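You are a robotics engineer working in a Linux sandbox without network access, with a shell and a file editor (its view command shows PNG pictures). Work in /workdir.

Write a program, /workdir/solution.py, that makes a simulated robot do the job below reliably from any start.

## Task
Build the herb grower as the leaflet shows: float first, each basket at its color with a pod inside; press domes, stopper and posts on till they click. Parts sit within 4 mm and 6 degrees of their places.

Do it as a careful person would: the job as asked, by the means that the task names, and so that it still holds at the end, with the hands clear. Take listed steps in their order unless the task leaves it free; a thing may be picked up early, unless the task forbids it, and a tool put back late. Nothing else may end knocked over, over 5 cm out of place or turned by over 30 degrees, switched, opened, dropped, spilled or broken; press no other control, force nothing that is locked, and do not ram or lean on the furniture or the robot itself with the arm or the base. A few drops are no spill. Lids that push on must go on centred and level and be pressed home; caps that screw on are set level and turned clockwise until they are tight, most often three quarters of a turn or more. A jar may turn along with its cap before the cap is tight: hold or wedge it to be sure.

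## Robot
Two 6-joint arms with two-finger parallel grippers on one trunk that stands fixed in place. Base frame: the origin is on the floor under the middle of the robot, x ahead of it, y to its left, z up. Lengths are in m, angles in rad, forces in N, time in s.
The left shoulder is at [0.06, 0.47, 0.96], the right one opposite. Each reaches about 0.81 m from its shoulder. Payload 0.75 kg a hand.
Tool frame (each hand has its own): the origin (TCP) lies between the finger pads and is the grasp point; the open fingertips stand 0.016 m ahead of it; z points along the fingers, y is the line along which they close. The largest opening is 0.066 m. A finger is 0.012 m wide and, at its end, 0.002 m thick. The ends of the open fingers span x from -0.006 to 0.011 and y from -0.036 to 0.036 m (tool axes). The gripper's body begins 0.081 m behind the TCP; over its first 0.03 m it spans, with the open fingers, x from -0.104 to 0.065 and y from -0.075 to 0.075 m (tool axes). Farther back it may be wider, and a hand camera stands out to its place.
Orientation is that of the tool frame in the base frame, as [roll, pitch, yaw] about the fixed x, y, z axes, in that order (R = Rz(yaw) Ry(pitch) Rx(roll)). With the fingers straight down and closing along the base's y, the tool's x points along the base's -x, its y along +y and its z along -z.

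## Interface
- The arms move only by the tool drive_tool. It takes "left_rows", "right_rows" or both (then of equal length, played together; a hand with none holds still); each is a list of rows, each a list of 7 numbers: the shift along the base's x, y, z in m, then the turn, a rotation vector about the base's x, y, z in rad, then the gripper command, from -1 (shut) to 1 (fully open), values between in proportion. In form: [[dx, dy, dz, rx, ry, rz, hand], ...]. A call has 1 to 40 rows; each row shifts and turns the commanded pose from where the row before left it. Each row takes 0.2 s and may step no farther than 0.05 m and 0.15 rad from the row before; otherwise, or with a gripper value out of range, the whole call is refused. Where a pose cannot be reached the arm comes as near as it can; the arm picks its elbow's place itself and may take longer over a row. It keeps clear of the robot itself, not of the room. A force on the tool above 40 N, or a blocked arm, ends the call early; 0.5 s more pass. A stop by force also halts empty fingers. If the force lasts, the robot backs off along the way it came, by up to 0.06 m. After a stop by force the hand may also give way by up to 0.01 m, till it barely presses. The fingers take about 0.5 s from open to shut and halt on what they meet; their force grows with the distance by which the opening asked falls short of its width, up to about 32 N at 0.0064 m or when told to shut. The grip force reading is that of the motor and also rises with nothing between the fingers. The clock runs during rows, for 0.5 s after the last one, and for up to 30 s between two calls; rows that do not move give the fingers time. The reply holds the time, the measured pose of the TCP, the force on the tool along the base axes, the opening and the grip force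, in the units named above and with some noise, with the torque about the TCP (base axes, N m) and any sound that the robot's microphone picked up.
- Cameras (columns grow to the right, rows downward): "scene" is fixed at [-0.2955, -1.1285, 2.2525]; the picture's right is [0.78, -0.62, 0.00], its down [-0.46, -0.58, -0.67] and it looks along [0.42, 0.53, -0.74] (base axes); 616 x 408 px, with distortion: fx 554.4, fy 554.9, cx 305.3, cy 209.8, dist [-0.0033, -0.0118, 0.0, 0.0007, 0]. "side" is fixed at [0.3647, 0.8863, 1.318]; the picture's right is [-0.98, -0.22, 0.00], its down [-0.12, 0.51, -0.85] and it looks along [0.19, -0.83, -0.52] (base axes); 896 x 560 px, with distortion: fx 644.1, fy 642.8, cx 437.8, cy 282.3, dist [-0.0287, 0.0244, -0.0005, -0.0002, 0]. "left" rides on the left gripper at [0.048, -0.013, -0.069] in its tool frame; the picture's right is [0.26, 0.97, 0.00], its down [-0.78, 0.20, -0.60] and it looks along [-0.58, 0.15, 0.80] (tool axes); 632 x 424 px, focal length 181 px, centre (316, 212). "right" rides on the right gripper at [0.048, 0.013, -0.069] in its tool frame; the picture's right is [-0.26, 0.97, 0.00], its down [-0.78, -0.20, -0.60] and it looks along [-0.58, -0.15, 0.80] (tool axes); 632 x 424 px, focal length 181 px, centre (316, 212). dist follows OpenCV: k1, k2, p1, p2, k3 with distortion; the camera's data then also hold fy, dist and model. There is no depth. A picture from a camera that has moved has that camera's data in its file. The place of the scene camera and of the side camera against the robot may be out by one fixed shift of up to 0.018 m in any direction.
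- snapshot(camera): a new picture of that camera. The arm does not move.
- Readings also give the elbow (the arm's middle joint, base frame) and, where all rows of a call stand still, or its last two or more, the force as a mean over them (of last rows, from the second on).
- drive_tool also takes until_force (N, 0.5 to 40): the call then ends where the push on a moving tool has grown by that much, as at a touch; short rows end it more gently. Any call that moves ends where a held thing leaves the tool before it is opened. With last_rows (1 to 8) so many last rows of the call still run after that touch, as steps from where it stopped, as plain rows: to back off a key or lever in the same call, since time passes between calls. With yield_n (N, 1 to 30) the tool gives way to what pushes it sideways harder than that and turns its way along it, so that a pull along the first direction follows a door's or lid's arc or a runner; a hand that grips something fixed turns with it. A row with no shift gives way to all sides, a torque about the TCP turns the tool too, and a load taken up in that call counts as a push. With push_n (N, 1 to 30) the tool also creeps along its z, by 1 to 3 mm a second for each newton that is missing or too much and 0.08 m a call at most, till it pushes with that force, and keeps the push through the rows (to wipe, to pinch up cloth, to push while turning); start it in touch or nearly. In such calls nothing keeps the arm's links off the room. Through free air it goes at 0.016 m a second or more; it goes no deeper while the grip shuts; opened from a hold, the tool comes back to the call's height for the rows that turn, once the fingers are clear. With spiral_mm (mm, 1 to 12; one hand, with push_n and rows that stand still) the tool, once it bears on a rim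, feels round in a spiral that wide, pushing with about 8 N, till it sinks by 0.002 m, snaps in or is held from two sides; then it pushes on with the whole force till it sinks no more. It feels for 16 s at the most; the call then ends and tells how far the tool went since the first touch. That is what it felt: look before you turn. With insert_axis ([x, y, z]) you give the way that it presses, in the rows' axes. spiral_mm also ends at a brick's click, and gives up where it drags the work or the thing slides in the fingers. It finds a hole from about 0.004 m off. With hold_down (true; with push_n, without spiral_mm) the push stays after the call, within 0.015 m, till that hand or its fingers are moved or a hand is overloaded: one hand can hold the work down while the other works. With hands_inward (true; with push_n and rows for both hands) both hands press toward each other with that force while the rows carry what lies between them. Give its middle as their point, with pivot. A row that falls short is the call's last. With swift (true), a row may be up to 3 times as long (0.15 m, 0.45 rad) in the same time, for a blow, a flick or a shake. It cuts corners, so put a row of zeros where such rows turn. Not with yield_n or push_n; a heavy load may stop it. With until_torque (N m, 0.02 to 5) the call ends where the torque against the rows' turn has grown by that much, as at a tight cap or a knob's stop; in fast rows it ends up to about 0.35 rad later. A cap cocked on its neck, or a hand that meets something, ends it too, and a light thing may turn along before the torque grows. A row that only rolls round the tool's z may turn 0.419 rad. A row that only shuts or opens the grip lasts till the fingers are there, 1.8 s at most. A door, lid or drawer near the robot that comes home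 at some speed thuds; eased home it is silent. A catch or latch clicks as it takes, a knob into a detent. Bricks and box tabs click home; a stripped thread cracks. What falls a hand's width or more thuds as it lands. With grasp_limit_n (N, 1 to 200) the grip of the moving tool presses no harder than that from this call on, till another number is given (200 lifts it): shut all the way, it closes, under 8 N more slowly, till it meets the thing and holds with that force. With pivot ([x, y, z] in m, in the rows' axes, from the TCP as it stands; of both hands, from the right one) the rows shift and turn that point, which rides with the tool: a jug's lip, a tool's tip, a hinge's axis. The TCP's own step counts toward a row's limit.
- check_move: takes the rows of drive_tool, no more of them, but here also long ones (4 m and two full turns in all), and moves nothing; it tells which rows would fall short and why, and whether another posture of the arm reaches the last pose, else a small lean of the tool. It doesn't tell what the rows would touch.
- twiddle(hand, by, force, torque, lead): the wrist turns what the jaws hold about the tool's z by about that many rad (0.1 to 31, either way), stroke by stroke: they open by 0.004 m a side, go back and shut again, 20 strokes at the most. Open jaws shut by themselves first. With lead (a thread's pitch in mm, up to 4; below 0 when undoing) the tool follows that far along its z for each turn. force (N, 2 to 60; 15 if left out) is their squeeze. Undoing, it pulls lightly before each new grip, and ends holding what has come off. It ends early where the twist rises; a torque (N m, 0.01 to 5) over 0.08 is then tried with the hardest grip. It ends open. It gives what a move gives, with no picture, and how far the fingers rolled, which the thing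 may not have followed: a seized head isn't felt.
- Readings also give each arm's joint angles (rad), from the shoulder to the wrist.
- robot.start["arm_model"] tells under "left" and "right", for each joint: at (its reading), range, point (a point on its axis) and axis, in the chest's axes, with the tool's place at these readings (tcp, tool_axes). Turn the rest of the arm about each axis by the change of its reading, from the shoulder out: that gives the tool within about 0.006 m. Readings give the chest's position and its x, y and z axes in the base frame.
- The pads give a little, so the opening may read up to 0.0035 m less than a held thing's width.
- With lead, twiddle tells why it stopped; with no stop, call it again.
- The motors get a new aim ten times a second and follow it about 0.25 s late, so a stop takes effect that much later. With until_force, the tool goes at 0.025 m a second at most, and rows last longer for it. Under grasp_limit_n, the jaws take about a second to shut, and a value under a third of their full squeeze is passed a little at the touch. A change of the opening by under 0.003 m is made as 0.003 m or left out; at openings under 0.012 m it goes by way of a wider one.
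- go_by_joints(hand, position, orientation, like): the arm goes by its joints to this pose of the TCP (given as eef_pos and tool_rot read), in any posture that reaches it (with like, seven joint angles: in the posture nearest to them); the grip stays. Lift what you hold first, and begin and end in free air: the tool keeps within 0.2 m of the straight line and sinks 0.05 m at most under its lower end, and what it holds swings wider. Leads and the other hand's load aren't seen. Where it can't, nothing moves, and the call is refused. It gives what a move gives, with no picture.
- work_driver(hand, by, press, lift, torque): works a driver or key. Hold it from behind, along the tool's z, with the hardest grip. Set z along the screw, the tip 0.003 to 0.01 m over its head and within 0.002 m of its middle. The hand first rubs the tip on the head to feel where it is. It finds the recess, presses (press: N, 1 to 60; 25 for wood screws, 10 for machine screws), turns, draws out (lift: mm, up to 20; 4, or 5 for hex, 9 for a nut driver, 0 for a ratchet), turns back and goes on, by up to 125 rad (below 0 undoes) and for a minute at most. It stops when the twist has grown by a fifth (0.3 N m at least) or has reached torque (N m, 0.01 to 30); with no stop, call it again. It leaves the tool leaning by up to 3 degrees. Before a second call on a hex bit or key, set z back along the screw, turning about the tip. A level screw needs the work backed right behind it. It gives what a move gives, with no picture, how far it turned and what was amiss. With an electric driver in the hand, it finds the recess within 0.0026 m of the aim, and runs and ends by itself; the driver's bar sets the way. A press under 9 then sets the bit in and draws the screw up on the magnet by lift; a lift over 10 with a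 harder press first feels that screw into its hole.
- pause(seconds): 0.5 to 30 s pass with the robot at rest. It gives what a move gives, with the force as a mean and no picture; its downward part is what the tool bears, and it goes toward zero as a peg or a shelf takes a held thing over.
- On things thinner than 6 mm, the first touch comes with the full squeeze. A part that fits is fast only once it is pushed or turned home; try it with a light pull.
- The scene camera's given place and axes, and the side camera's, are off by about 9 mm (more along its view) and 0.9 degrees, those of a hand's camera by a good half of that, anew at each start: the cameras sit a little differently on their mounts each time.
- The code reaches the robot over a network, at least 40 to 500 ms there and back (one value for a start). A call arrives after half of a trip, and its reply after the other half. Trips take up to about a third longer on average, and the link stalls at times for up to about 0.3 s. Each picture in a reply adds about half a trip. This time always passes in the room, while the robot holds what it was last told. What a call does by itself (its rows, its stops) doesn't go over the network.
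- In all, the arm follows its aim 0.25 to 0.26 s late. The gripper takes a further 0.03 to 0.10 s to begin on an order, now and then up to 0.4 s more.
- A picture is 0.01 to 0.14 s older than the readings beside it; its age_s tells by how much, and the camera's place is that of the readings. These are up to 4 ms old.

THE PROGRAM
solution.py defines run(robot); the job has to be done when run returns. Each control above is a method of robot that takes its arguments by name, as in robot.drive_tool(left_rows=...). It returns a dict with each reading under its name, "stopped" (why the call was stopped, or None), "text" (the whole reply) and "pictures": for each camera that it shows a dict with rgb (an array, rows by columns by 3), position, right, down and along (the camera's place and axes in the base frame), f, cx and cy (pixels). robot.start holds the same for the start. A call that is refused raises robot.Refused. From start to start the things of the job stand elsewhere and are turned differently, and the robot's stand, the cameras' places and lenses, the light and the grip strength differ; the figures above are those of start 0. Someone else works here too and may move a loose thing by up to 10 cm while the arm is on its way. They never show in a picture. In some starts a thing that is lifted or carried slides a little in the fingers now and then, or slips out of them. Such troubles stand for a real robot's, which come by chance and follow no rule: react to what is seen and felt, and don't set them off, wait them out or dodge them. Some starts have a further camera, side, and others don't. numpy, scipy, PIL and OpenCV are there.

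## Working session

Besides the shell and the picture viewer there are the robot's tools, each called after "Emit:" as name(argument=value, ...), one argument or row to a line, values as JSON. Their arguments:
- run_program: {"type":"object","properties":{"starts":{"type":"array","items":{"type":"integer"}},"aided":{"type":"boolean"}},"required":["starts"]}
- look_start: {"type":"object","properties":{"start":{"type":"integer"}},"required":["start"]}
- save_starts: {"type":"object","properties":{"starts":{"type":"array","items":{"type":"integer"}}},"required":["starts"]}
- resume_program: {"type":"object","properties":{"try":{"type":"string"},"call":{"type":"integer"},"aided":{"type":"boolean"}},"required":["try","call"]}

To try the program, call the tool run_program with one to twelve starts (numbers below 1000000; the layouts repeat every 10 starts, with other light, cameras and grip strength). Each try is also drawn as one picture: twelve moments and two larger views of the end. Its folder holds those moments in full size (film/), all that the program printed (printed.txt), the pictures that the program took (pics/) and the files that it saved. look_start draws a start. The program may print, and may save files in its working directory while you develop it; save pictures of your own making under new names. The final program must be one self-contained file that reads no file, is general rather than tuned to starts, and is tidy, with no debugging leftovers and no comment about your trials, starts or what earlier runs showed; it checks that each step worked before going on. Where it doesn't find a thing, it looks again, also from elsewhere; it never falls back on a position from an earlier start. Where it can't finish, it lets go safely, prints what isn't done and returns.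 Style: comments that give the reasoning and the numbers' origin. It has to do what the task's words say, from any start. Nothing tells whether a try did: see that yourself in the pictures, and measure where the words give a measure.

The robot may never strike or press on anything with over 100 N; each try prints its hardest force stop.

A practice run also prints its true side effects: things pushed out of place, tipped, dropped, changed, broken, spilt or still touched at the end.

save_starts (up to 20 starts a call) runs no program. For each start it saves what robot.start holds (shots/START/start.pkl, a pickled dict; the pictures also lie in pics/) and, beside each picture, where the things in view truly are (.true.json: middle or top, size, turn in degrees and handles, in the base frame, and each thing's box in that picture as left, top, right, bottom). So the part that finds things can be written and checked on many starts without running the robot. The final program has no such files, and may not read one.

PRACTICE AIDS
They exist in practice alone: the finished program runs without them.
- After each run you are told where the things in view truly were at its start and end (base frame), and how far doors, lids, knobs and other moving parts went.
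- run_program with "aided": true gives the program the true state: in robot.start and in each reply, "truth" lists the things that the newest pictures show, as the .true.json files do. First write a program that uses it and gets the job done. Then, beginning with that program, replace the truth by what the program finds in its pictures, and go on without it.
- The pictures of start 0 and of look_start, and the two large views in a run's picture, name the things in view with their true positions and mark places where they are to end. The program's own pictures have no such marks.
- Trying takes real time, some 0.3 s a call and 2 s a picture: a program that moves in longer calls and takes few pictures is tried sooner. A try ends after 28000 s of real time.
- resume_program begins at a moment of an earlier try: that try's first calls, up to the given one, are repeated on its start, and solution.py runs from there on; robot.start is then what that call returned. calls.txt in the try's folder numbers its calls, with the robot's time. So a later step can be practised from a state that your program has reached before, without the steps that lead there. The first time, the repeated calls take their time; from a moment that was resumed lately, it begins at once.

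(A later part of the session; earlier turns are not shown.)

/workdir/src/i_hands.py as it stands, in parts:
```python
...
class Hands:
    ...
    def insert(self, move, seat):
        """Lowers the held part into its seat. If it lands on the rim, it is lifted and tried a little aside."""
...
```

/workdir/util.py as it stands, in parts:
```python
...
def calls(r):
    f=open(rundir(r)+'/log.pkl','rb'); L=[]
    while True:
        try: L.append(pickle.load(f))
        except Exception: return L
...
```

Emit:
run_program(
  starts=[52,53,54,55,56,57,58,59,60,61,62,63],
  aided=true,
)

```text
start 52: the program ran to its end; ended at 1078 s after 485 calls; force stops 0; side effects: none; picture: runs/011_start52/film.png
truly, at the start (base frame, m): stoneware trough middle [0.572, 0.001, 0.773], turned -133.0 degrees; level float middle [0.649, -0.194, 0.79], turned 100.0 degrees; planting deck middle [0.623, 0.389, 0.761], turned 1.0 degrees; green seed basket middle [0.659, -0.397, 0.781], turned -90.0 degrees; peat pod middle [0.535, -0.359, 0.772], turned -82.0 degrees; purple seed basket middle [0.418, -0.379, 0.754], turned 96.0 degrees; peat pod middle [0.583, -0.327, 0.771], turned -90.0 degrees; yellow seed basket middle [0.735, -0.397, 0.781], turned -90.0 degrees; peat pod middle [0.627, -0.319, 0.771], turned -7.0 degrees; red seed basket middle [0.583, -0.397, 0.781], turned -90.0 degrees; peat pod middle [0.761, -0.341, 0.771], turned 155.0 degrees; lamp bar middle [0.626, 0.282, 0.768], turned 1.0 degrees; humidity dome middle [0.501, -0.282, 0.764], turned 17.0 degrees; humidity dome middle [0.583, -0.26, 0.764], turned -90.0 degrees; humidity dome middle [0.659, -0.26, 0.764], turned -90.0 degrees; humidity dome middle [0.736, -0.283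, 0.764], turned -160.0 degrees
truly, at the end (base frame, m): stoneware trough middle [0.47, 0.046, 0.773], turned -107.0 degrees; level float middle [0.462, -0.059, 0.79], turned 174.0 degrees; planting deck middle [0.47, 0.046, 0.807], turned -107.0 degrees; green seed basket middle [0.659, -0.397, 0.781], turned -90.0 degrees; peat pod middle [0.535, -0.359, 0.772], turned -82.0 degrees; purple seed basket middle [0.418, -0.379, 0.754], turned 96.0 degrees; peat pod middle [0.583, -0.327, 0.771], turned -90.0 degrees; yellow seed basket middle [0.735, -0.397, 0.781], turned -90.0 degrees; peat pod middle [0.627, -0.319, 0.771], turned -7.0 degrees; red seed basket middle [0.583, -0.397, 0.781], turned -90.0 degrees; peat pod middle [0.761, -0.341, 0.771], turned 155.0 degrees; lamp bar middle [0.473, 0.046, 0.938], turned -107.0 degrees; humidity dome middle [0.501, -0.282, 0.764], turned 17.0 degrees; humidity dome middle [0.583, -0.26, 0.764], turned -90.0 degrees; humidity dome middle [0.659, -0.26, 0.764], turned -90.0 degrees; humidity dome middle [0.736, -0.283, 0.764], turned -160.0 degrees

start 53: the program ran to its end; ended at 1113 s after 442 calls; force stops 2, the hardest at 40 N; side effects: none; picture: runs/011_start53/film.png
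truly, at the start (base frame, m): stoneware trough middle [0.491, 0.167, 0.773], turned -140.0 degrees; level float middle [0.612, -0.057, 0.79], turned -86.0 degrees; planting deck middle [0.521, 0.537, 0.761], turned 0.0 degrees; green seed basket middle [0.587, -0.251, 0.781], turned -86.0 degrees; peat pod middle [0.385, -0.19, 0.771], turned 175.0 degrees; purple seed basket middle [0.436, -0.261, 0.781], turned -86.0 degrees; peat pod middle [0.452, -0.134, 0.771], turned -7.0 degrees; yellow seed basket middle [0.663, -0.245, 0.781], turned -86.0 degrees; peat pod middle [0.582, -0.181, 0.771], turned -86.0 degrees; red seed basket middle [0.511, -0.256, 0.781], turned -86.0 degrees; peat pod middle [0.658, -0.176, 0.771], turned -86.0 degrees; lamp bar middle [0.521, 0.43, 0.768], turned 0.0 degrees; humidity dome middle [0.38, -0.122, 0.764], turned -41.0 degrees; humidity dome middle [0.502, -0.119, 0.764], turned -86.0 degrees; humidity dome middle [0.559, -0.093, 0.764], turned 167.0 degrees; humidity dome middle [0.653, -0.109, 0.764], turned -86.0 degrees
truly, at the end (base frame, m): stoneware trough middle [0.481, 0.175, 0.773], turned -141.0 degrees; level float middle [0.415, 0.093, 0.791], turned -99.0 degrees; planting deck middle [0.484, 0.174, 0.811], turned -144.0 degrees; green seed basket middle [0.587, -0.251, 0.781], turned -86.0 degrees; peat pod middle [0.385, -0.19, 0.771], turned 175.0 degrees; purple seed basket middle [0.436, -0.261, 0.781], turned -86.0 degrees; peat pod middle [0.452, -0.134, 0.771], turned -7.0 degrees; yellow seed basket middle [0.663, -0.245, 0.781], turned -86.0 degrees; peat pod middle [0.582, -0.181, 0.771], turned -86.0 degrees; red seed basket middle [0.511, -0.256, 0.781], turned -86.0 degrees; peat pod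 middle [0.658, -0.176, 0.771], turned -86.0 degrees; lamp bar middle [0.521, 0.43, 0.768], turned 0.0 degrees; humidity dome middle [0.38, -0.122, 0.764], turned -41.0 degrees; humidity dome middle [0.502, -0.119, 0.764], turned -86.0 degrees; humidity dome middle [0.559, -0.093, 0.764], turned 167.0 degrees; humidity dome middle [0.653, -0.109, 0.764], turned -86.0 degrees
Stopped because the deck does not go in. Not done: deck, post, post, lamp bar.

start 54: the program ran to its end; ended at 1230 s after 497 calls; force stops 0; side effects: none; picture: runs/011_start54/film.png
truly, at the start (base frame, m): stoneware trough middle [0.538, 0.169, 0.773], turned -151.0 degrees; level float middle [0.591, -0.038, 0.79], turned -111.0 degrees; planting deck middle [0.571, 0.537, 0.761], turned 0.0 degrees; green seed basket middle [0.609, -0.247, 0.781], turned -90.0 degrees; peat pod middle [0.422, -0.195, 0.771], turned 45.0 degrees; purple seed basket middle [0.457, -0.247, 0.781], turned -90.0 degrees; peat pod middle [0.533, -0.177, 0.771], turned -90.0 degrees; yellow seed basket middle [0.78, -0.281, 0.757], turned -113.0 degrees; peat pod middle [0.585, -0.188, 0.771], turned -7.0 degrees; red seed basket middle [0.533, -0.247, 0.781], turned -90.0 degrees; peat pod middle [0.685, -0.177, 0.771], turned -90.0 degrees; lamp bar middle [0.571, 0.43, 0.768], turned 0.0 degrees; humidity dome middle [0.4, -0.114, 0.762], turned -161.0 degrees; humidity dome middle [0.553, -0.092, 0.764], turned 6.0 degrees; humidity dome middle [0.609, -0.11, 0.764], turned -90.0 degrees; humidity dome middle [0.685, -0.11, 0.764], turned -90.0 degrees
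truly, at the end (base frame, m): stoneware trough middle [0.539, 0.178, 0.773], turned -151.0 degrees; level float middle [0.459, 0.11, 0.79], turned -85.0 degrees; planting deck middle [0.539, 0.177, 0.807], turned -151.0 degrees; green seed basket middle [0.609, -0.247, 0.781], turned -90.0 degrees; peat pod middle [0.422, -0.195, 0.771], turned 45.0 degrees; purple seed basket middle [0.457, -0.247, 0.781], turned -90.0 degrees; peat pod middle [0.533, -0.177, 0.771], turned -90.0 degrees; yellow seed basket middle [0.78, -0.281, 0.757], turned -113.0 degrees; peat pod middle [0.585, -0.188, 0.771], turned -7.0 degrees; red seed basket middle [0.533, -0.247, 0.781], turned -90.0 degrees; peat pod middle [0.685, -0.177, 0.771], turned -90.0 degrees; lamp bar middle [0.54, 0.178, 0.938], turned -152.0 degrees; humidity dome middle [0.4, -0.113, 0.762], turned -161.0 degrees; humidity dome middle [0.553, -0.092, 0.764], turned 6.0 degrees; humidity dome middle [0.609, -0.11, 0.764], turned -90.0 degrees; humidity dome middle [0.685, -0.11, 0.764], turned -90.0 degrees

start 55: the program ran to its end; ended at 1218 s after 534 calls; force stops 0; side effects: none; picture: runs/011_start55/film.png
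truly, at the start (base frame, m): stoneware trough middle [0.591, 0.194, 0.773], turned -157.0 degrees; level float middle [0.65, -0.06, 0.79], turned -90.0 degrees; planting deck middle [0.571, 0.537, 0.761], turned 0.0 degrees; green seed basket middle [0.613, -0.252, 0.781], turned -90.0 degrees; peat pod middle [0.488, -0.181, 0.771], turned 48.0 degrees; purple seed basket middle [0.461, -0.252, 0.781], turned -90.0 degrees; peat pod middle [0.537, -0.182, 0.771], turned -90.0 degrees; yellow seed basket middle [0.689, -0.252, 0.781], turned -90.0 degrees; peat pod middle [0.613, -0.182, 0.771], turned -90.0 degrees; red seed basket middle [0.537, -0.252, 0.781], turned -90.0 degrees; peat pod middle [0.689, -0.182, 0.771], turned -90.0 degrees; lamp bar middle [0.571, 0.43, 0.768], turned 0.0 degrees; humidity dome middle [0.427, -0.083, 0.764], turned -67.0 degrees; humidity dome middle [0.536, -0.115, 0.764], turned -90.0 degrees; humidity dome middle [0.612, -0.115, 0.764], turned -90.0 degrees; humidity dome middle [0.688, -0.115, 0.764], turned -90.0 degrees
truly, at the end (base frame, m): stoneware trough middle [0.511, 0.228, 0.773], turned -143.0 degrees; level float middle [0.442, 0.148, 0.79], turned -49.0 degrees; planting deck middle [0.511, 0.227, 0.807], turned -143.0 degrees; green seed basket middle [0.613, -0.252, 0.781], turned -90.0 degrees; peat pod middle [0.488, -0.181, 0.771], turned 48.0 degrees; purple seed basket middle [0.461, -0.252, 0.781], turned -90.0 degrees; peat pod middle [0.537, -0.182, 0.771], turned -90.0 degrees; yellow seed basket middle [0.689, -0.252, 0.781], turned -90.0 degrees; peat pod middle [0.613, -0.182, 0.771], turned -90.0 degrees; red seed basket middle [0.537, -0.252, 0.781], turned -90.0 degrees; peat pod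 middle [0.689, -0.182, 0.771], turned -90.0 degrees; lamp bar middle [0.51, 0.226, 0.938], turned -142.0 degrees; humidity dome middle [0.427, -0.083, 0.764], turned -67.0 degrees; humidity dome middle [0.536, -0.115, 0.764], turned -90.0 degrees; humidity dome middle [0.612, -0.115, 0.764], turned -90.0 degrees; humidity dome middle [0.688, -0.115, 0.764], turned -90.0 degrees
solution.py:1734: RuntimeWarning: invalid value encountered in arccos
  say('down', gap(arm.tool, target) * 1000, 'tilt', np.degrees(np.arccos(-target[2, 2])))  #dev

start 56: the program ran to its end; ended at 1233 s after 518 calls; force stops 0; side effects: none; picture: runs/011_start56/film.png
truly, at the start (base frame, m): stoneware trough middle [0.551, 0.208, 0.773], turned -132.0 degrees; level float middle [0.558, -0.005, 0.79], turned 153.0 degrees; planting deck middle [0.52, 0.589, 0.761], turned 4.0 degrees; green seed basket middle [0.563, -0.203, 0.781], turned -89.0 degrees; peat pod middle [0.383, -0.147, 0.771], turned 168.0 degrees; purple seed basket middle [0.411, -0.205, 0.781], turned -89.0 degrees; peat pod middle [0.486, -0.134, 0.771], turned -89.0 degrees; yellow seed basket middle [0.639, -0.202, 0.781], turned -89.0 degrees; peat pod middle [0.562, -0.133, 0.771], turned -89.0 degrees; red seed basket middle [0.487, -0.204, 0.781], turned -89.0 degrees; peat pod middle [0.638, -0.132, 0.771], turned -89.0 degrees; lamp bar middle [0.528, 0.482, 0.768], turned 4.0 degrees; humidity dome middle [0.38, -0.08, 0.764], turned -129.0 degrees; humidity dome middle [0.485, -0.067, 0.764], turned -89.0 degrees; humidity dome middle [0.561, -0.066, 0.764], turned -89.0 degrees; humidity dome middle [0.653, -0.034, 0.764], turned 32.0 degrees
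truly, at the end (base frame, m): stoneware trough middle [0.552, 0.222, 0.773], turned -131.0 degrees; level float middle [0.501, 0.131, 0.79], turned -175.0 degrees; planting deck middle [0.553, 0.222, 0.807], turned -131.0 degrees; green seed basket middle [0.563, -0.203, 0.781], turned -89.0 degrees; peat pod middle [0.383, -0.147, 0.771], turned 168.0 degrees; purple seed basket middle [0.411, -0.205, 0.781], turned -89.0 degrees; peat pod middle [0.486, -0.134, 0.771], turned -89.0 degrees; yellow seed basket middle [0.639, -0.202, 0.781], turned -89.0 degrees; peat pod middle [0.562, -0.133, 0.771], turned -89.0 degrees; red seed basket middle [0.487, -0.204, 0.781], turned -89.0 degrees; peat pod middle [0.638, -0.132, 0.771], turned -89.0 degrees; lamp bar middle [0.552, 0.221, 0.938], turned -131.0 degrees; humidity dome middle [0.38, -0.08, 0.764], turned -129.0 degrees; humidity dome middle [0.485, -0.067, 0.764], turned -89.0 degrees; humidity dome middle [0.561, -0.066, 0.764], turned -89.0 degrees; humidity dome middle [0.653, -0.034, 0.764], turned 32.0 degrees

start 57: the program ran to its end; ended at 380 s after 125 calls; force stops 0; side effects: none; picture: runs/011_start57/film.png
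truly, at the start (base frame, m): stoneware trough middle [0.502, 0.202, 0.773], turned -26.0 degrees; level float middle [0.562, 0.067, 0.753], turned 27.0 degrees; planting deck middle [0.522, 0.588, 0.761], turned 1.0 degrees; green seed basket middle [0.559, -0.202, 0.781], turned -90.0 degrees; peat pod middle [0.409, -0.056, 0.771], turned 96.0 degrees; purple seed basket middle [0.407, -0.201, 0.781], turned -90.0 degrees; peat pod middle [0.457, -0.122, 0.771], turned 44.0 degrees; yellow seed basket middle [0.727, -0.263, 0.757], turned -116.0 degrees; peat pod middle [0.511, -0.125, 0.771], turned -130.0 degrees; red seed basket middle [0.483, -0.202, 0.781], turned -90.0 degrees; peat pod middle [0.668, -0.141, 0.771], turned -116.0 degrees; lamp bar middle [0.525, 0.481, 0.768], turned 1.0 degrees; humidity dome middle [0.349, -0.073, 0.762], turned -15.0 degrees; humidity dome middle [0.484, -0.065, 0.764], turned -90.0 degrees; humidity dome middle [0.56, -0.065, 0.764], turned -90.0 degrees; humidity dome middle [0.661, -0.036, 0.764], turned -170.0 degrees
truly, at the end (base frame, m): stoneware trough middle [0.502, 0.202, 0.773], turned -26.0 degrees; level float middle [0.562, 0.067, 0.753], turned 27.0 degrees; planting deck middle [0.522, 0.588, 0.761], turned 1.0 degrees; green seed basket middle [0.559, -0.202, 0.781], turned -90.0 degrees; peat pod middle [0.409, -0.056, 0.771], turned 96.0 degrees; purple seed basket middle [0.407, -0.201, 0.781], turned -90.0 degrees; peat pod middle [0.457, -0.122, 0.771], turned 44.0 degrees; yellow seed basket middle [0.727, -0.263, 0.757], turned -116.0 degrees; peat pod middle [0.511, -0.125, 0.771], turned -130.0 degrees; red seed basket middle [0.483, -0.202, 0.781], turned -90.0 degrees; peat pod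 middle [0.668, -0.141, 0.771], turned -116.0 degrees; lamp bar middle [0.525, 0.481, 0.768], turned 1.0 degrees; humidity dome middle [0.349, -0.073, 0.762], turned -15.0 degrees; humidity dome middle [0.484, -0.065, 0.764], turned -90.0 degrees; humidity dome middle [0.56, -0.065, 0.764], turned -90.0 degrees; humidity dome middle [0.661, -0.036, 0.764], turned -170.0 degrees
Stopped because these are nowhere to be seen: dome, dome. Not done: everything.

start 58: the program ran to its end; ended at 704 s after 274 calls; force stops 0; side effects: none; picture: runs/011_start58/film.png
truly, at the start (base frame, m): stoneware trough middle [0.55, 0.199, 0.773], turned -175.0 degrees; level float middle [0.564, 0.014, 0.79], turned -10.0 degrees; planting deck middle [0.521, 0.587, 0.761], turned 0.0 degrees; green seed basket middle [0.559, -0.197, 0.781], turned -90.0 degrees; peat pod middle [0.407, -0.127, 0.771], turned -90.0 degrees; purple seed basket middle [0.407, -0.197, 0.781], turned -90.0 degrees; peat pod middle [0.516, -0.128, 0.771], turned -79.0 degrees; yellow seed basket middle [0.686, -0.279, 0.758], turned 5.0 degrees; peat pod middle [0.559, -0.127, 0.771], turned -90.0 degrees; red seed basket middle [0.483, -0.197, 0.781], turned -90.0 degrees; peat pod middle [0.626, -0.154, 0.771], turned 151.0 degrees; lamp bar middle [0.521, 0.48, 0.768], turned 0.0 degrees; humidity dome middle [0.393, -0.064, 0.764], turned 32.0 degrees; humidity dome middle [0.483, -0.06, 0.764], turned -90.0 degrees; humidity dome middle [0.559, -0.06, 0.764], turned -90.0 degrees; humidity dome middle [0.634, -0.08, 0.764], turned 19.0 degrees
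truly, at the end (base frame, m): stoneware trough middle [0.546, 0.206, 0.773], turned -176.0 degrees; level float middle [0.442, 0.175, 0.792], turned 17.0 degrees; planting deck middle [0.539, 0.197, 0.809], turned -177.0 degrees; green seed basket middle [0.559, -0.197, 0.781], turned -90.0 degrees; peat pod middle [0.407, -0.127, 0.771], turned -90.0 degrees; purple seed basket middle [0.407, -0.197, 0.781], turned -90.0 degrees; peat pod middle [0.516, -0.128, 0.771], turned -79.0 degrees; yellow seed basket middle [0.686, -0.279, 0.758], turned 5.0 degrees; peat pod middle [0.559, -0.127, 0.771], turned -90.0 degrees; red seed basket middle [0.483, -0.197, 0.781], turned -90.0 degrees; peat pod middle [0.626, -0.154, 0.771], turned 151.0 degrees; lamp bar middle [0.521, 0.48, 0.768], turned 0.0 degrees; humidity dome middle [0.393, -0.064, 0.764], turned 32.0 degrees; humidity dome middle [0.483, -0.06, 0.764], turned -90.0 degrees; humidity dome middle [0.559, -0.06, 0.764], turned -90.0 degrees; humidity dome middle [0.634, -0.08, 0.764], turned 19.0 degrees
Stopped because the deck is not where it was. Not done: deck, post, post, lamp bar.

start 59: the program ran to its end; ended at 1113 s after 459 calls; force stops 0; side effects: none; picture: runs/011_start59/film.png
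truly, at the start (base frame, m): stoneware trough middle [0.489, 0.088, 0.773], turned 44.0 degrees; level float middle [0.581, -0.145, 0.79], turned -80.0 degrees; planting deck middle [0.571, 0.437, 0.761], turned 0.0 degrees; green seed basket middle [0.602, -0.355, 0.781], turned -91.0 degrees; peat pod middle [0.451, -0.282, 0.771], turned -91.0 degrees; purple seed basket middle [0.45, -0.352, 0.781], turned -91.0 degrees; peat pod middle [0.527, -0.283, 0.771], turned -91.0 degrees; yellow seed basket middle [0.756, -0.324, 0.758], turned 139.0 degrees; peat pod middle [0.603, -0.285, 0.771], turned -91.0 degrees; red seed basket middle [0.526, -0.353, 0.781], turned -91.0 degrees; peat pod middle [0.714, -0.306, 0.771], turned 128.0 degrees; lamp bar middle [0.571, 0.33, 0.768], turned 0.0 degrees; humidity dome middle [0.467, -0.226, 0.764], turned 161.0 degrees; humidity dome middle [0.529, -0.216, 0.764], turned -91.0 degrees; humidity dome middle [0.605, -0.218, 0.764], turned -91.0 degrees; humidity dome middle [0.681, -0.219, 0.764], turned -91.0 degrees
truly, at the end (base frame, m): stoneware trough middle [0.469, 0.117, 0.773], turned 30.0 degrees; level float middle [0.547, 0.189, 0.791], turned -143.0 degrees; planting deck middle [0.483, 0.096, 0.814], turned 26.0 degrees; green seed basket middle [0.602, -0.355, 0.781], turned -91.0 degrees; peat pod middle [0.451, -0.282, 0.771], turned -91.0 degrees; purple seed basket middle [0.45, -0.352, 0.781], turned -91.0 degrees; peat pod middle [0.527, -0.283, 0.771], turned -91.0 degrees; yellow seed basket middle [0.756, -0.324, 0.758], turned 139.0 degrees; peat pod middle [0.603, -0.285, 0.771], turned -91.0 degrees; red seed basket middle [0.526, -0.353, 0.781], turned -91.0 degrees; peat pod middle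 [0.714, -0.306, 0.771], turned 128.0 degrees; lamp bar middle [0.571, 0.33, 0.768], turned 0.0 degrees; humidity dome middle [0.467, -0.226, 0.764], turned 161.0 degrees; humidity dome middle [0.529, -0.216, 0.764], turned -91.0 degrees; humidity dome middle [0.605, -0.218, 0.764], turned -91.0 degrees; humidity dome middle [0.681, -0.219, 0.764], turned -91.0 degrees
Stopped because the trough is not where it was. Not done: deck, post, post, lamp bar.

start 60: the program ran to its end; ended at 1476 s after 631 calls; force stops 0; side effects: none; picture: runs/011_start60/film.png
truly, at the start (base frame, m): stoneware trough middle [0.559, 0.074, 0.773], turned 27.0 degrees; level float middle [0.561, -0.13, 0.79], turned -98.0 degrees; planting deck middle [0.571, 0.437, 0.761], turned 0.0 degrees; green seed basket middle [0.665, -0.387, 0.769], turned -19.0 degrees; peat pod middle [0.457, -0.257, 0.771], turned -90.0 degrees; purple seed basket middle [0.457, -0.327, 0.781], turned -90.0 degrees; peat pod middle [0.533, -0.257, 0.771], turned -90.0 degrees; yellow seed basket middle [0.769, -0.345, 0.758], turned -129.0 degrees; peat pod middle [0.581, -0.26, 0.771], turned 80.0 degrees; red seed basket middle [0.533, -0.327, 0.781], turned -90.0 degrees; peat pod middle [0.685, -0.257, 0.771], turned -90.0 degrees; lamp bar middle [0.571, 0.33, 0.768], turned 0.0 degrees; humidity dome middle [0.457, -0.19, 0.764], turned -90.0 degrees; humidity dome middle [0.533, -0.19, 0.764], turned -90.0 degrees; humidity dome middle [0.609, -0.19, 0.764], turned -90.0 degrees; humidity dome middle [0.719, -0.176, 0.764], turned 108.0 degrees
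truly, at the end (base frame, m): stoneware trough middle [0.488, 0.133, 0.773], turned 24.0 degrees; level float middle [0.575, 0.194, 0.79], turned 25.0 degrees; planting deck middle [0.489, 0.132, 0.807], turned 24.0 degrees; green seed basket middle [0.665, -0.387, 0.769], turned -19.0 degrees; peat pod middle [0.457, -0.257, 0.771], turned -90.0 degrees; purple seed basket middle [0.457, -0.327, 0.781], turned -90.0 degrees; peat pod middle [0.533, -0.257, 0.771], turned -90.0 degrees; yellow seed basket middle [0.769, -0.345, 0.758], turned -129.0 degrees; peat pod middle [0.581, -0.26, 0.771], turned 80.0 degrees; red seed basket middle [0.533, -0.327, 0.781], turned -90.0 degrees; peat pod middle [0.685, -0.257, 0.771], turned -90.0 degrees; lamp bar middle [0.572, 0.33, 0.768], turned 0.0 degrees; humidity dome middle [0.457, -0.19, 0.764], turned -90.0 degrees; humidity dome middle [0.533, -0.19, 0.764], turned -90.0 degrees; humidity dome middle [0.609, -0.19, 0.764], turned -90.0 degrees; humidity dome middle [0.719, -0.176, 0.764], turned 108.0 degrees
Stopped because the post is not where it was. Not done: post, lamp bar.

start 61: the program ran to its end; ended at 1107 s after 404 calls; force stops 0; side effects: none; picture: runs/011_start61/film.png
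truly, at the start (base frame, m): stoneware trough middle [0.497, 0.064, 0.773], turned -37.0 degrees; level float middle [0.62, -0.147, 0.79], turned 109.0 degrees; planting deck middle [0.571, 0.437, 0.761], turned 0.0 degrees; green seed basket middle [0.609, -0.347, 0.781], turned -90.0 degrees; peat pod middle [0.412, -0.271, 0.771], turned -2.0 degrees; purple seed basket middle [0.457, -0.347, 0.781], turned -90.0 degrees; peat pod middle [0.496, -0.291, 0.771], turned -178.0 degrees; yellow seed basket middle [0.685, -0.347, 0.781], turned -90.0 degrees; peat pod middle [0.609, -0.277, 0.771], turned -90.0 degrees; red seed basket middle [0.533, -0.347, 0.781], turned -90.0 degrees; peat pod middle [0.724, -0.28, 0.771], turned 167.0 degrees; lamp bar middle [0.571, 0.33, 0.768], turned 0.0 degrees; humidity dome middle [0.457, -0.21, 0.764], turned -90.0 degrees; humidity dome middle [0.533, -0.21, 0.764], turned -90.0 degrees; humidity dome middle [0.609, -0.21, 0.764], turned -90.0 degrees; humidity dome middle [0.685, -0.21, 0.764], turned -90.0 degrees
truly, at the end (base frame, m): stoneware trough middle [0.511, 0.104, 0.773], turned -74.0 degrees; level float middle [0.562, 0.012, 0.79], turned 154.0 degrees; planting deck middle [0.512, 0.105, 0.807], turned -74.0 degrees; green seed basket middle [0.609, -0.347, 0.781], turned -90.0 degrees; peat pod middle [0.412, -0.271, 0.771], turned -2.0 degrees; purple seed basket middle [0.457, -0.347, 0.781], turned -90.0 degrees; peat pod middle [0.496, -0.291, 0.771], turned -178.0 degrees; yellow seed basket middle [0.685, -0.347, 0.781], turned -90.0 degrees; peat pod middle [0.609, -0.277, 0.771], turned -90.0 degrees; red seed basket middle [0.533, -0.347, 0.781], turned -90.0 degrees; peat pod middle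 [0.724, -0.28, 0.771], turned 167.0 degrees; lamp bar middle [0.512, 0.107, 0.938], turned -73.0 degrees; humidity dome middle [0.457, -0.21, 0.764], turned -90.0 degrees; humidity dome middle [0.533, -0.21, 0.764], turned -90.0 degrees; humidity dome middle [0.609, -0.21, 0.764], turned -90.0 degrees; humidity dome middle [0.685, -0.21, 0.764], turned -90.0 degrees
solution.py:1734: RuntimeWarning: invalid value encountered in arccos
  say('down', gap(arm.tool, target) * 1000, 'tilt', np.degrees(np.arccos(-target[2, 2])))  #dev

start 62: the program ran to its end; ended at 1123 s after 471 calls; force stops 1, the hardest at 40 N; side effects: none; picture: runs/011_start62/film.png
truly, at the start (base frame, m): stoneware trough middle [0.572, 0.001, 0.773], turned -133.0 degrees; level float middle [0.649, -0.194, 0.79], turned 100.0 degrees; planting deck middle [0.623, 0.389, 0.761], turned 1.0 degrees; green seed basket middle [0.659, -0.397, 0.781], turned -90.0 degrees; peat pod middle [0.535, -0.359, 0.772], turned -82.0 degrees; purple seed basket middle [0.418, -0.379, 0.754], turned 96.0 degrees; peat pod middle [0.583, -0.327, 0.771], turned -90.0 degrees; yellow seed basket middle [0.735, -0.397, 0.781], turned -90.0 degrees; peat pod middle [0.627, -0.319, 0.771], turned -7.0 degrees; red seed basket middle [0.583, -0.397, 0.781], turned -90.0 degrees; peat pod middle [0.761, -0.341, 0.771], turned 155.0 degrees; lamp bar middle [0.626, 0.282, 0.768], turned 1.0 degrees; humidity dome middle [0.501, -0.282, 0.764], turned 17.0 degrees; humidity dome middle [0.583, -0.26, 0.764], turned -90.0 degrees; humidity dome middle [0.659, -0.26, 0.764], turned -90.0 degrees; humidity dome middle [0.736, -0.283, 0.764], turned -160.0 degrees
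truly, at the end (base frame, m): stoneware trough middle [0.457, 0.051, 0.773], turned -118.0 degrees; level float middle [0.428, -0.05, 0.79], turned 176.0 degrees; planting deck middle [0.458, 0.05, 0.807], turned -118.0 degrees; green seed basket middle [0.659, -0.397, 0.781], turned -90.0 degrees; peat pod middle [0.535, -0.359, 0.772], turned -82.0 degrees; purple seed basket middle [0.418, -0.379, 0.754], turned 96.0 degrees; peat pod middle [0.583, -0.327, 0.771], turned -90.0 degrees; yellow seed basket middle [0.735, -0.397, 0.781], turned -90.0 degrees; peat pod middle [0.627, -0.319, 0.771], turned -7.0 degrees; red seed basket middle [0.583, -0.397, 0.781], turned -90.0 degrees; peat pod middle [0.761, -0.341, 0.771], turned 155.0 degrees; lamp bar middle [0.459, 0.05, 0.938], turned -117.0 degrees; humidity dome middle [0.501, -0.282, 0.764], turned 17.0 degrees; humidity dome middle [0.583, -0.26, 0.764], turned -90.0 degrees; humidity dome middle [0.659, -0.26, 0.764], turned -90.0 degrees; humidity dome middle [0.736, -0.283, 0.764], turned -160.0 degrees

start 63: the program ran to its end; ended at 1418 s after 595 calls; force stops 0; side effects: none; picture: runs/011_start63/film.png
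truly, at the start (base frame, m): stoneware trough middle [0.491, 0.167, 0.773], turned -140.0 degrees; level float middle [0.612, -0.056, 0.79], turned -86.0 degrees; planting deck middle [0.521, 0.537, 0.761], turned 0.0 degrees; green seed basket middle [0.587, -0.251, 0.781], turned -86.0 degrees; peat pod middle [0.386, -0.19, 0.771], turned 175.0 degrees; purple seed basket middle [0.436, -0.261, 0.781], turned -86.0 degrees; peat pod middle [0.452, -0.134, 0.771], turned -7.0 degrees; yellow seed basket middle [0.663, -0.245, 0.781], turned -86.0 degrees; peat pod middle [0.582, -0.181, 0.771], turned -86.0 degrees; red seed basket middle [0.512, -0.256, 0.781], turned -86.0 degrees; peat pod middle [0.658, -0.175, 0.771], turned -86.0 degrees; lamp bar middle [0.521, 0.43, 0.768], turned 0.0 degrees; humidity dome middle [0.38, -0.122, 0.764], turned -41.0 degrees; humidity dome middle [0.502, -0.119, 0.764], turned -86.0 degrees; humidity dome middle [0.559, -0.093, 0.764], turned 167.0 degrees; humidity dome middle [0.653, -0.108, 0.764], turned -86.0 degrees
truly, at the end (base frame, m): stoneware trough middle [0.488, 0.177, 0.773], turned -141.0 degrees; level float middle [0.422, 0.095, 0.79], turned -81.0 degrees; planting deck middle [0.487, 0.176, 0.807], turned -141.0 degrees; green seed basket middle [0.587, -0.251, 0.781], turned -86.0 degrees; peat pod middle [0.386, -0.19, 0.771], turned 175.0 degrees; purple seed basket middle [0.436, -0.261, 0.781], turned -86.0 degrees; peat pod middle [0.452, -0.134, 0.771], turned -7.0 degrees; yellow seed basket middle [0.663, -0.245, 0.781], turned -86.0 degrees; peat pod middle [0.582, -0.181, 0.771], turned -86.0 degrees; red seed basket middle [0.512, -0.256, 0.781], turned -86.0 degrees; peat pod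 middle [0.658, -0.175, 0.771], turned -86.0 degrees; lamp bar middle [0.487, 0.178, 0.938], turned -140.0 degrees; humidity dome middle [0.38, -0.122, 0.764], turned -41.0 degrees; humidity dome middle [0.502, -0.119, 0.764], turned -86.0 degrees; humidity dome middle [0.559, -0.093, 0.764], turned 167.0 degrees; humidity dome middle [0.653, -0.108, 0.764], turned -86.0 degrees
```

```bash
cd /workdir && cat > dev/rb.py <<'EOF'
import sys,re,glob; sys.path.insert(0,'/workdir'); import util, numpy as np
for name,flag in (('deck','True'),('lamp','False')):
  rows={}
  for d in sorted(glob.glob(f'/workdir/runs/{sys.argv[1]}_start*')):
    L=util.calls(d); T={}; t=0
    for nm,kw,rep in L:
        t=rep.get('time_s',t)
        if rep.get('truth'): T[round(t)]=rep['truth']
    def rel(t):
        tr=T.get(t,[]); A=[x for x in tr if name in x['name']]; B=[x for x in tr if 'trough' in x['name']]
        if not(A and B): return '?'
        a,b=A[0],B[0]; y=np.radians(b['yaw']); v=np.subtract(a['centre'],b['centre'])*1000; c,s=np.cos(y),np.sin(y)
        return f"{c*v[0]+s*v[1]:.0f},{-s*v[0]+c*v[1]:.0f},z{v[2]-(34 if name=='deck' else 165):.0f},y{(a['yaw']-b['yaw']+90)%180-90:.0f},t{a['tilt']}"
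    cur=None; k=0
    for l in open(d+'/out.txt'):
        w=l.split()
        if len(w)>2 and w[1]=='T0':
            cur=None
            if w[2]==flag: k+=1; cur=[f"{d[-2:]}.{k} {float(w[4]):.0f}({rel(int(w[0]))})"]; rows.setdefault(w[3],[]).append(cur)
        elif len(w)>2 and w[1]=='T1' and cur is not None: cur.append(f"> {float(w[2]):.0f}({rel(int(w[0]))})")
  for m in sorted(rows):
    print('==',name,m)
    for r in rows[m]: print(' ',' '.join(r))
EOF
python3 dev/rb.py 011
```

```text
== deck 0
  52.3 9(9,2,z16,y0,t7) > 5(12,9,z11,y-3,t13) > -5(11,10,z6,y-2,t17)
  53.1 3(3,0,z3,y0,t1) > -0(1,0,z0,y0,t0) > -2(1,1,z0,y0,t0)
  53.5 14(5,3,z21,y-1,t10) > 3(-8,-4,z8,y-2,t7) > -5(-6,-6,z3,y0,t13)
  54.3 14(3,7,z16,y-2,t7) > 6(7,11,z11,y-3,t14) > 5(8,9,z10,y-4,t14)
  56.4 -0(2,7,z6,y-2,t5) > -3(0,6,z5,y-1,t4) > -7(0,1,z3,y0,t1)
  58.1 5(-1,-1,z3,y0,t1) > 2(-1,1,z0,y0,t0) > -3(-1,0,z0,y0,t0)
  59.4 -2(1,-7,z3,y4,t4) > -5(0,-6,z4,y4,t3) > -8(1,-4,z4,y3,t3)
  59.8 -7(3,-6,z8,y3,t2) > -6(3,-6,z11,y4,t2) > -6(3,-5,z12,y4,t1)
  60.1 2(-0,1,z0,y0,t0) > 0(-0,-1,z0,y0,t0) > -3(1,-0,z0,y0,t0)
  61.1 -1(1,-1,z0,y0,t0) > -1(1,-0,z1,y0,t1) > -2(0,0,z1,y0,t0)
  63.4 10(7,4,z16,y1,t7) > 8(8,8,z15,y0,t7) > 5(9,7,z16,y1,t7)
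  63.8 18(6,3,z29,y3,t1) > 17(10,9,z27,y2,t2) > 17(8,7,z27,y2,t2)
== deck 1
  52.4 -0(12,10,z11,y-4,t18) > -4(11,9,z9,y-5,t19) > -3(10,10,z9,y-4,t19)
  53.2 11(4,3,z15,y1,t7) > 10(3,4,z15,y1,t7) > 10(5,5,z16,y1,t7)
  56.1 0(1,-0,z3,y1,t1) > -2(1,1,z0,y0,t0) > -2(0,1,z0,y0,t0)
  56.5 -5(2,1,z5,y0,t0) > -4(1,2,z7,y0,t3) > -6(2,3,z5,y0,t3)
  58.2 -0(-1,-1,z2,y-1,t2) > -2(-1,1,z0,y0,t0) > -4(-0,0,z0,y0,t0)
  59.1 13(1,-5,z15,y0,t7) > 3(-2,-3,z3,y0,t3) > -1(-1,-1,z0,y0,t0)
  59.5 -6(-1,-8,z6,y2,t3) > -5(-0,-7,z8,y3,t3) > -6(-0,-7,z7,y3,t3)
  60.2 11(8,-2,z16,y1,t7) > 1(7,0,z5,y0,t1) > -2(5,-0,z3,y1,t1)
  62.1 4(4,4,z4,y1,t3) > -1(1,0,z0,y0,t0) > -2(1,0,z0,y0,t0)
  63.1 2(-1,-1,z0,y0,t0) > 1(1,-1,z0,y0,t0) > -1(1,-1,z0,y0,t0)
  63.5 -4(3,2,z7,y0,t1) > -7(2,1,z4,y0,t2) > -9(1,1,z3,y0,t1)
== deck 2
  52.1 5(-2,0,z3,y0,t1) > 1(1,1,z0,y0,t0) > -1(1,0,z0,y0,t0)
  53.3 1(3,4,z5,y-2,t1) > -4(1,1,z2,y0,t1) > -4(1,0,z4,y1,t1)
  54.1 5(1,2,z3,y1,t3) > 1(-0,1,z0,y0,t0) > -0(1,0,z0,y0,t0)
  56.2 3(-3,1,z5,y0,t0) > -1(1,1,z0,y0,t0) > -3(1,1,z0,y0,t0)
  56.6 -6(1,-1,z6,y1,t3) > -1(3,5,z11,y0,t2) > -2(2,5,z11,y1,t2)
  58.3 -2(1,-2,z3,y0,t3) > -5(-1,0,z2,y0,t0) > -4(-1,2,z6,y1,t3)
  59.2 4(0,-4,z3,y0,t3) > 3(-6,-10,z3,y2,t5) > 2(-5,-12,z3,y2,t5)
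  59.6 -0(-0,-4,z16,y2,t6) > -3(-1,-4,z12,y4,t3) > -6(1,-5,z9,y4,t1)
  62.2 0(1,0,z0,y-1,t0) > -0(12,-0,z1,y0,t0) > -3(12,1,z0,y0,t0)
  63.2 5(1,4,z4,y0,t3) > -1(1,1,z0,y0,t0) > -3(1,1,z0,y0,t0)
  63.6 -3(4,2,z6,y-2,t4) > -7(1,1,z3,y0,t1) > -4(-0,1,z7,y0,t2)
== deck 3
  52.2 14(7,4,z16,y1,t7) > 10(1,0,z16,y1,t7)
  53.4 6(1,0,z9,y-1,t6) > -2(-0,1,z2,y0,t3)
  54.2 14(5,7,z16,y-1,t7) > 9(8,4,z11,y-2,t12)
  55.1 3(0,-1,z3,y1,t3) > 0(1,-1,z0,y0,t0)
  56.3 11(5,6,z16,y-2,t7) > -2(6,7,z3,y-1,t20)
  59.3 13(3,-4,z15,y4,t7) > 5(9,-2,z14,y3,t10)
  59.7 -8(2,-5,z7,y4,t2) > -10(-2,-4,z3,y2,t3)
  63.3 2(4,3,z4,y1,t2) > -1(5,1,z3,y0,t1)
  63.7 19(9,4,z29,y3,t1) > 19(10,10,z29,y2,t1)
== lamp 0
  52.2 13(3,3,z8,y0,t3) > 2(1,3,z-0,y0,t1) > 3(2,4,z-0,y0,t1)
  52.6 3(1,4,z-0,y1,t1) > 1(1,4,z-0,y1,t1) > 1(1,4,z-0,y1,t1)
  54.2 9(-5,-2,z9,y-1,t4) > 9(-3,2,z9,y-1,t4) > 9(-3,1,z9,y-1,t4)
  54.6 8(-3,2,z9,y0,t3) > -0(-2,3,z-0,y0,t0) > -1(-2,3,z-0,y0,t0)
  55.3 15(2,2,z17,y2,t0) > 8(-1,3,z9,y2,t4) > -2(-1,2,z-0,y1,t0)
  55.7 16(1,3,z17,y1,t0) > 8(0,4,z9,y2,t4) > -2(0,2,z-0,y1,t0)
  56.4 14(5,0,z17,y0,t0) > 6(4,-0,z9,y0,t3) > -2(5,0,z-0,y0,t0)
  56.8 8(1,-2,z11,y1,t3) > -2(1,-1,z1,y1,t0) > -2(1,-2,z-0,y0,t0)
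  61.4 17(-2,-2,z17,y1,t1) > 10(-2,-1,z9,y1,t3) > -1(-3,-2,z-0,y1,t0)
  61.8 17(-0,-1,z17,y1,t1) > -1(-1,0,z-0,y1,t0) > -1(0,0,z-0,y1,t0)
  62.1 19(-3,-1,z17,y1,t1) > 3(-2,-1,z-0,y1,t0) > 2(-1,-1,z-0,y1,t0)
  62.5 19(-3,4,z17,y2,t0) > 20(1,7,z17,y2,t1) > 19(1,7,z17,y2,t1)
  63.4 15(-4,0,z17,y1,t0) > -2(-1,-1,z-0,y1,t0) > -2(-1,1,z-0,y1,t0)
  63.8 8(-2,2,z9,y0,t4) > -1(-2,-1,z-0,y0,t1) > -2(-1,-1,z-0,y0,t0)
== lamp 1
  52.3 21(-1,-0,z17,y0,t0)
  52.7 20(-0,0,z17,y1,t0)
  54.3 7(-2,1,z9,y0,t3) > -1(-0,1,z-0,y0,t1) > -1(-1,2,z-0,y0,t1)
  54.7 1(0,1,z1,y0,t0) > -1(0,2,z-0,y0,t0) > -1(-1,3,z-0,y0,t1)
  55.4 -2(-1,4,z-0,y1,t0) > -2(2,4,z-0,y1,t0) > -2(2,4,z-0,y1,t0)
  55.8 17(5,4,z17,y1,t0) > 18(4,6,z17,y1,t2) > 18(5,5,z17,y2,t2)
  56.1 14(-0,4,z16,y0,t1) > 0(0,3,z2,y0,t1) > -2(0,3,z-0,y0,t0)
  56.5 -2(3,-1,z-0,y0,t0) > -2(4,-0,z-0,y0,t0) > -2(3,-1,z-0,y0,t0)
  61.1 9(2,2,z9,y1,t3) > 10(1,1,z9,y1,t3) > 0(1,-0,z-0,y1,t0)
  61.5 18(2,4,z17,y1,t0) > 9(-0,3,z9,y0,t3) > -1(-0,2,z-0,y0,t0)
  62.2 18(-4,4,z17,y1,t1) > 2(-2,3,z1,y1,t1) > 2(-0,3,z1,y1,t0)
  62.6 17(-3,5,z17,y1,t0) > 10(-1,5,z9,y1,t3) > 10(1,4,z9,y1,t3)
  63.1 16(2,-3,z17,y1,t1) > -0(2,-3,z-0,y1,t1) > -1(2,-3,z-0,y1,t1)
  63.5 15(3,-1,z17,y0,t0) > 7(-0,0,z9,y0,t4) > -1(2,-3,z-0,y0,t0)
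== lamp 2
  52.4 21(-4,5,z17,y0,t0)
  52.8 20(-2,6,z17,y0,t1) > 2(-1,4,z-0,y0,t1) > 2(-1,4,z-0,y0,t1)
  54.4 -1(-2,0,z-0,y0,t1) > 0(-3,3,z-0,y0,t1) > 0(-1,3,z1,y-1,t1)
  54.8 17(-1,-4,z17,y0,t1) > 9(-0,-2,z9,y0,t4) > -0(2,-3,z1,y0,t1)
  55.1 8(2,5,z9,y1,t3) > 8(3,7,z9,y1,t4) > 8(2,6,z9,y2,t4)
  55.5 16(1,-1,z17,y1,t0) > 8(-0,1,z9,y1,t4) > -0(3,-1,z2,y1,t1)
  56.2 15(4,2,z17,y0,t1) > 7(5,2,z9,y0,t4) > 7(5,2,z9,y0,t4)
  56.6 -1(4,-2,z2,y0,t0) > -3(4,-2,z-0,y0,t0) > -3(4,-0,z-0,y0,t0)
  61.2 18(0,4,z17,y1,t0) > 11(1,4,z9,y1,t3) > 11(2,4,z9,y1,t4)
  61.6 18(0,-2,z17,y1,t0) > 10(1,1,z9,y1,t4) > -1(-2,-2,z-0,y1,t0)
  62.3 19(0,-3,z17,y2,t0) > 22(3,1,z17,y2,t2) > 10(-0,-2,z9,y2,t3)
  62.7 18(-3,3,z17,y2,t0) > -0(-3,3,z-0,y1,t1) > -1(-1,1,z-0,y1,t0)
  63.2 -2(2,-3,z-0,y1,t1) > -2(3,-1,z-0,y1,t0) > -2(3,-1,z1,y1,t0)
  63.6 15(0,4,z17,y1,t0) > 8(-1,6,z9,y1,t4) > 7(1,6,z9,y1,t4)
== lamp 3
  52.1 21(2,5,z17,y1,t0)
  52.5 12(3,4,z9,y0,t4) > 12(3,10,z9,y0,t3)
  54.1 11(-0,-1,z9,y0,t4) > 10(-4,-3,z9,y-1,t4)
  54.5 8(-2,1,z9,y0,t3) > 1(-4,3,z-0,y0,t2)
  55.2 8(-1,3,z9,y1,t4) > -1(-3,-0,z-0,y1,t1)
  55.6 8(-1,5,z9,y1,t3) > 7(-5,0,z8,y1,t3)
  56.3 14(2,-2,z17,y0,t0) > 14(-0,-6,z17,y-1,t1)
  56.7 15(-2,2,z17,y1,t1) > 15(-6,-2,z17,y0,t0)
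  61.3 16(0,0,z17,y0,t0) > 17(-3,4,z17,y-1,t1)
  61.7 -1(-4,-2,z1,y1,t0) > 1(-4,3,z-0,y1,t1)
  62.4 15(-1,4,z15,y1,t1) > 13(-3,11,z9,y0,t4)
  62.8 9(-2,-1,z10,y2,t3) > 10(2,-5,z11,y3,t3)
  63.3 16(2,5,z17,y1,t1) > -2(3,3,z-0,y1,t1)
  63.7 8(-2,0,z9,y1,t3) > 8(-5,-5,z9,y1,t3)
```

```bash
cd /workdir && python3 dev/dk.py 011 lamp 3 | cut -c1-250 | grep -v " 0 $"; grep -v '!' runs/011_start57/out.txt | grep -i "dome\|labels" | cut -c1-150 | head -30; grep -v '!' runs/011_start60/out.txt | awk '/===== post/{c++} c>=2' | cut -c1-150 | head -60
```

```text
52 1 | -1.5,1.6,185,y1,t2 rub0.5 7.9 -12.9 -7.8] rub0.1 6. -12.7 -7.5] >3.4 (0.1,3.2,166,y0,t1) seat 0.8] 0.68 [-0.6 0.5]
54 1 | -2.3,-2.1,189,y0,t0 rub9 9.8 0.5 12.3 -1.5] rub4 -0.2 0. 11.4 -4.2] >-0.0 (-0.0,0.0,165,y-1,t0) seat 0.2] 0.65 [-3. 0.2]
55 2 | 6.2,1.6,209,y1,t1 >-2.0 (5.4,2.2,183,y1,t1) TROUar is not where it was TROUar is not where it was TROUar is not where it was seat-4.3 16.3] 0.0 [0. 0.] | 2.0,1.0,191,y1,t1 rub5 7.8 5.2 10.1 -6.6] rub4 -0.5 5.2 10.2 -6.7] >5.0 (1.2,1.6,165,y1,t
56 1 | -0.0,0.0,189,y0,t1 >-1.5 (0.8,0.7,165,y0,t0) seat 0. ] 0.86 [-0.4 0.6]
61 1 | -2.9,0.8,188,y1,t0 rub1 6.7 13.2 4.4 -7. ] rub7 -2. 11.5 9.2 -9.6] >-0.8 (-2.6,1.8,165,y1,t0) seat -0.1] 1.2 [-0.6 0.8]
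62 1 | -1.8,1.3,187,y2,t1 rub0.9 17.8 -4.8 -11.3] rub0.3 3. -11.9 -9.3] >2.0 (0.4,1.4,165,y1,t0) seat 1.5] 1.36 [-0.4 0.9]
63 1 | 2.2,-0.5,189,y1,t1 rub3 5.7 10.1 19.3 -2.2] >0.8 (0.8,-0.6,165,y1,t1) seat4 -0.8] 0.78 [2. 0.5]
104 locate dome 0.61 0.4 lean 13.62 [352.4 -73.9 762.5] 
104 locate dome 0.59 0.39 lean 4.44 [664.5 -33.6 764.7] 
104   weak dome 0.37 0.22 [340.9 -56.4 729.3]
104   weak dome 0.26 0.27 [ 374.2 -119.1  726.3]
104   weak dome 0.26 0.2 [ 532.6 -194.3  764.2]
104   weak dome 0.22 0.26 [ 386.2 -116.7  761.6]
104   weak dome 0.22 0.29 [377.9 -38.8 726.8]
104   weak dome 0.29 0.16 [ 528.1 -185.1  726.2]
104   weak dome 0.16 0.34 [437.9 -19.4 762.9]
104   weak dome 0.17 0.25 [652.9  -3.2 728.3]
104   weak dome 0.14 0.28 [432.9 -31.4 727.4]
104   weak dome 0.1 0.35 [387.2 -13.1 758.5]
233   weak dome 0.18 0.64 [432.7  -6.3 735.6]
233   weak dome 0.22 0.33 [ 385.3 -111.1  753.9]
233   weak dome 0.18 0.4 [442.5 -27.4 765.6]
233   weak dome 0.42 0.0 [358.4 -66.8 729.2]
233   weak dome 0.42 0.0 [ 376.7 -117.7  726.5]
233   weak dome 0.0 0.0 [654.  -39.  727.4]
348   weak dome 0.14 0.35 [443.1 -30.8 767.4]
348   weak dome 0.39 0.0 [ 375.2 -110.6  726.3]
348   weak dome 0.14 0.28 [ 388.7 -118.7  770.5]
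348   weak dome 0.0 0.0 [657.  -54.  727.4]
348   weak dome 0.0 0.0 [432.  -15.  727.4]
807 ===== post
815 locate post 0.88 0.3 lean 0.25 [624.8 271.6 836.8] [-0.   0.5  0.4]
815   [92] inspect
815   [92] inspect
815 pick post left 1.91
826 confirm post 0.85 0.3 [-0.3 -0.8  0. ] [-0.5  0.4  0.4]
826   [93] hover
830 down [-0.3  0.1  0.3  6.9  0.3 -7. ] tilt 19.59
832 shut post 13.6 14.8 28.7 [-0.7  0.4  0.3  8.5  3.9 -6.5]
834 in hand post 0 0.63 0.3 first 0.63 0.3 [ 0.4  0.9 -0.2] [-0.6  0.  -0.2] w 13.6
834   [94] held
834 picked post askew False False -1.2 0.63
834 place post left True 1.68
837 in hand post 0 0.55 0.3 first 0.55 0.3 [-0.1  0.2 -0.2] [-0.2 -0.2 -0.1] w 13.6
837   [95] held
837 confirm deck hidden
837 confirm trough 0.76 1 [-0.5  0.8 -0. ] [-0.  -0.   0.5]
837   [95] line up
840 above (0, 0) [ 0.4  0.4 24.8 -6.2 -2.2 -1.3] tilt 20.35
842 lower 12.0 16.82 [  1.6  -0.3  16.7  -1.1 -13.   -3.8] [-15.5, 9.1, 3.1]
843 lower 12.0 16.81 [  1.7  -0.2  16.7  -2.  -13.3   2.8] [3.5, -2.2, 8.3]
843 short 16.81
849 in hand post 0 0.58 0.3 first 0.58 0.3 [-0.   0.2 -0.1] [-0.5 -0.6 -0.2] w 13.6
849   [96] held
849 confirm deck 0.92 1 [ 1.1  0.2 -0.2] [ 0.  -0.  -0.4]
849 confirm trough 0.9 1 [-0.9 -0.  -0. ] [-0.  -0.   0.4]
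849   [96] line up
855 above (0, 0) [-0.1  0.  23.6  3.8  0.7  0.4] tilt 20.8
856 lower 12.0 16.77 [  2.5  -0.3  16.6   0.7 -17.1   1.6] [10.5, -7.0, 10.1]
858 lower 12.0 16.82 [  2.4   0.1  16.7  -2.8 -18.9  -0.6] [14.9, -9.5, 10.6]
858 short 16.82
861 in hand post 0 0.84 0.3 first 0.84 0.3 [-1.   0.3 -0.5] [-1.1 -2.7 -0.5] w 13.6
861   [97] held
861 confirm deck hidden
861 confirm trough 0.83 1 [-0.3  0.2 -0. ] [-0. -0.  0.]
861   [97] line up
867 above (1.5, 0) [ 0.3 -0.4 25.1  0.2 -4.8 -1.2] tilt 22.98
869 lower 12.0 16.75 [  2.1  -0.5  16.6  -2.8 -14.4   3.6] [0.0, 0.2, 6.4]
870 lower 12.0 16.52 [  1.4  -0.1  16.4  -1.2 -11.9   3.8] [-6.7, 4.3, 4.1]
870 short 16.52
874 in hand post 13 0.77 0.3 first 0.53 0.3 [-1.9  0.1  4.7] [-0.8 -1.5 -0.3] w 13.5
874   [98] held
874 confirm deck 0.83 1 [-0.   0.4 -0.1] [-0.   0.  -0.1]
874 confirm trough 0.88 1 [-0.3 -0.1  0. ] [ 0.   0.  -0.1]
874   [98] line up
878 above (-1.5, 0) [ 0.3  0.5 24.9 -0.3 -3.1  2.9] tilt 21.73
879 lower 12.0 12.73 [ 0.   0.2 12.7  0.8 -0.4  3.6] [3.8, -1.7, 4.3]
881 lower 4.5 11.3 [  2.5  -1.   11.2  -2.4 -17.    0.6] [12.2, -6.5, 10.6]
882 lower 4.5 11.32 [  2.6  -0.8  11.2  -4.1 -17.3  -1.7] [5.3, -3.9, 8.3]
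884 press 4.5 [ 0.2  0.  -0.1 -3.7 -2.4 -0.7] [6.9, -5.1, 14.0] 13.5
885 press 9.0 [ 0.1  0.7 -0.1 -8.   7.8  5.4] [-10.9, 7.0, 11.9] 13.5
887 press 13.5 [ -3.2   2.3  -2.2 -16.   26.4  10.5] [12.7, -5.6, 14.3] 13.3
890 press 18.0 [ -6.9   0.9 -12.6 -13.1  50.8  11.6] [5.6, -2.4, 26.7] 13.5
892 short -1.49
904 confirm deck 0.93 1 [-0.2 -1.  -1.7] [-0.  -0.   0.1]
904   weak post 0.56 0.3 [620.5 178.1 857.1]
904   weak post 0.54 0.3 [609.4 188.3 855.4]
904   weak post 0.51 0.3 [615.4 184.9 859.4]
904   weak post 0.5 0.3 [620.2 182.3 859.3]
904   weak post 0.46 0.3 [613.7 181.  859. ]
```

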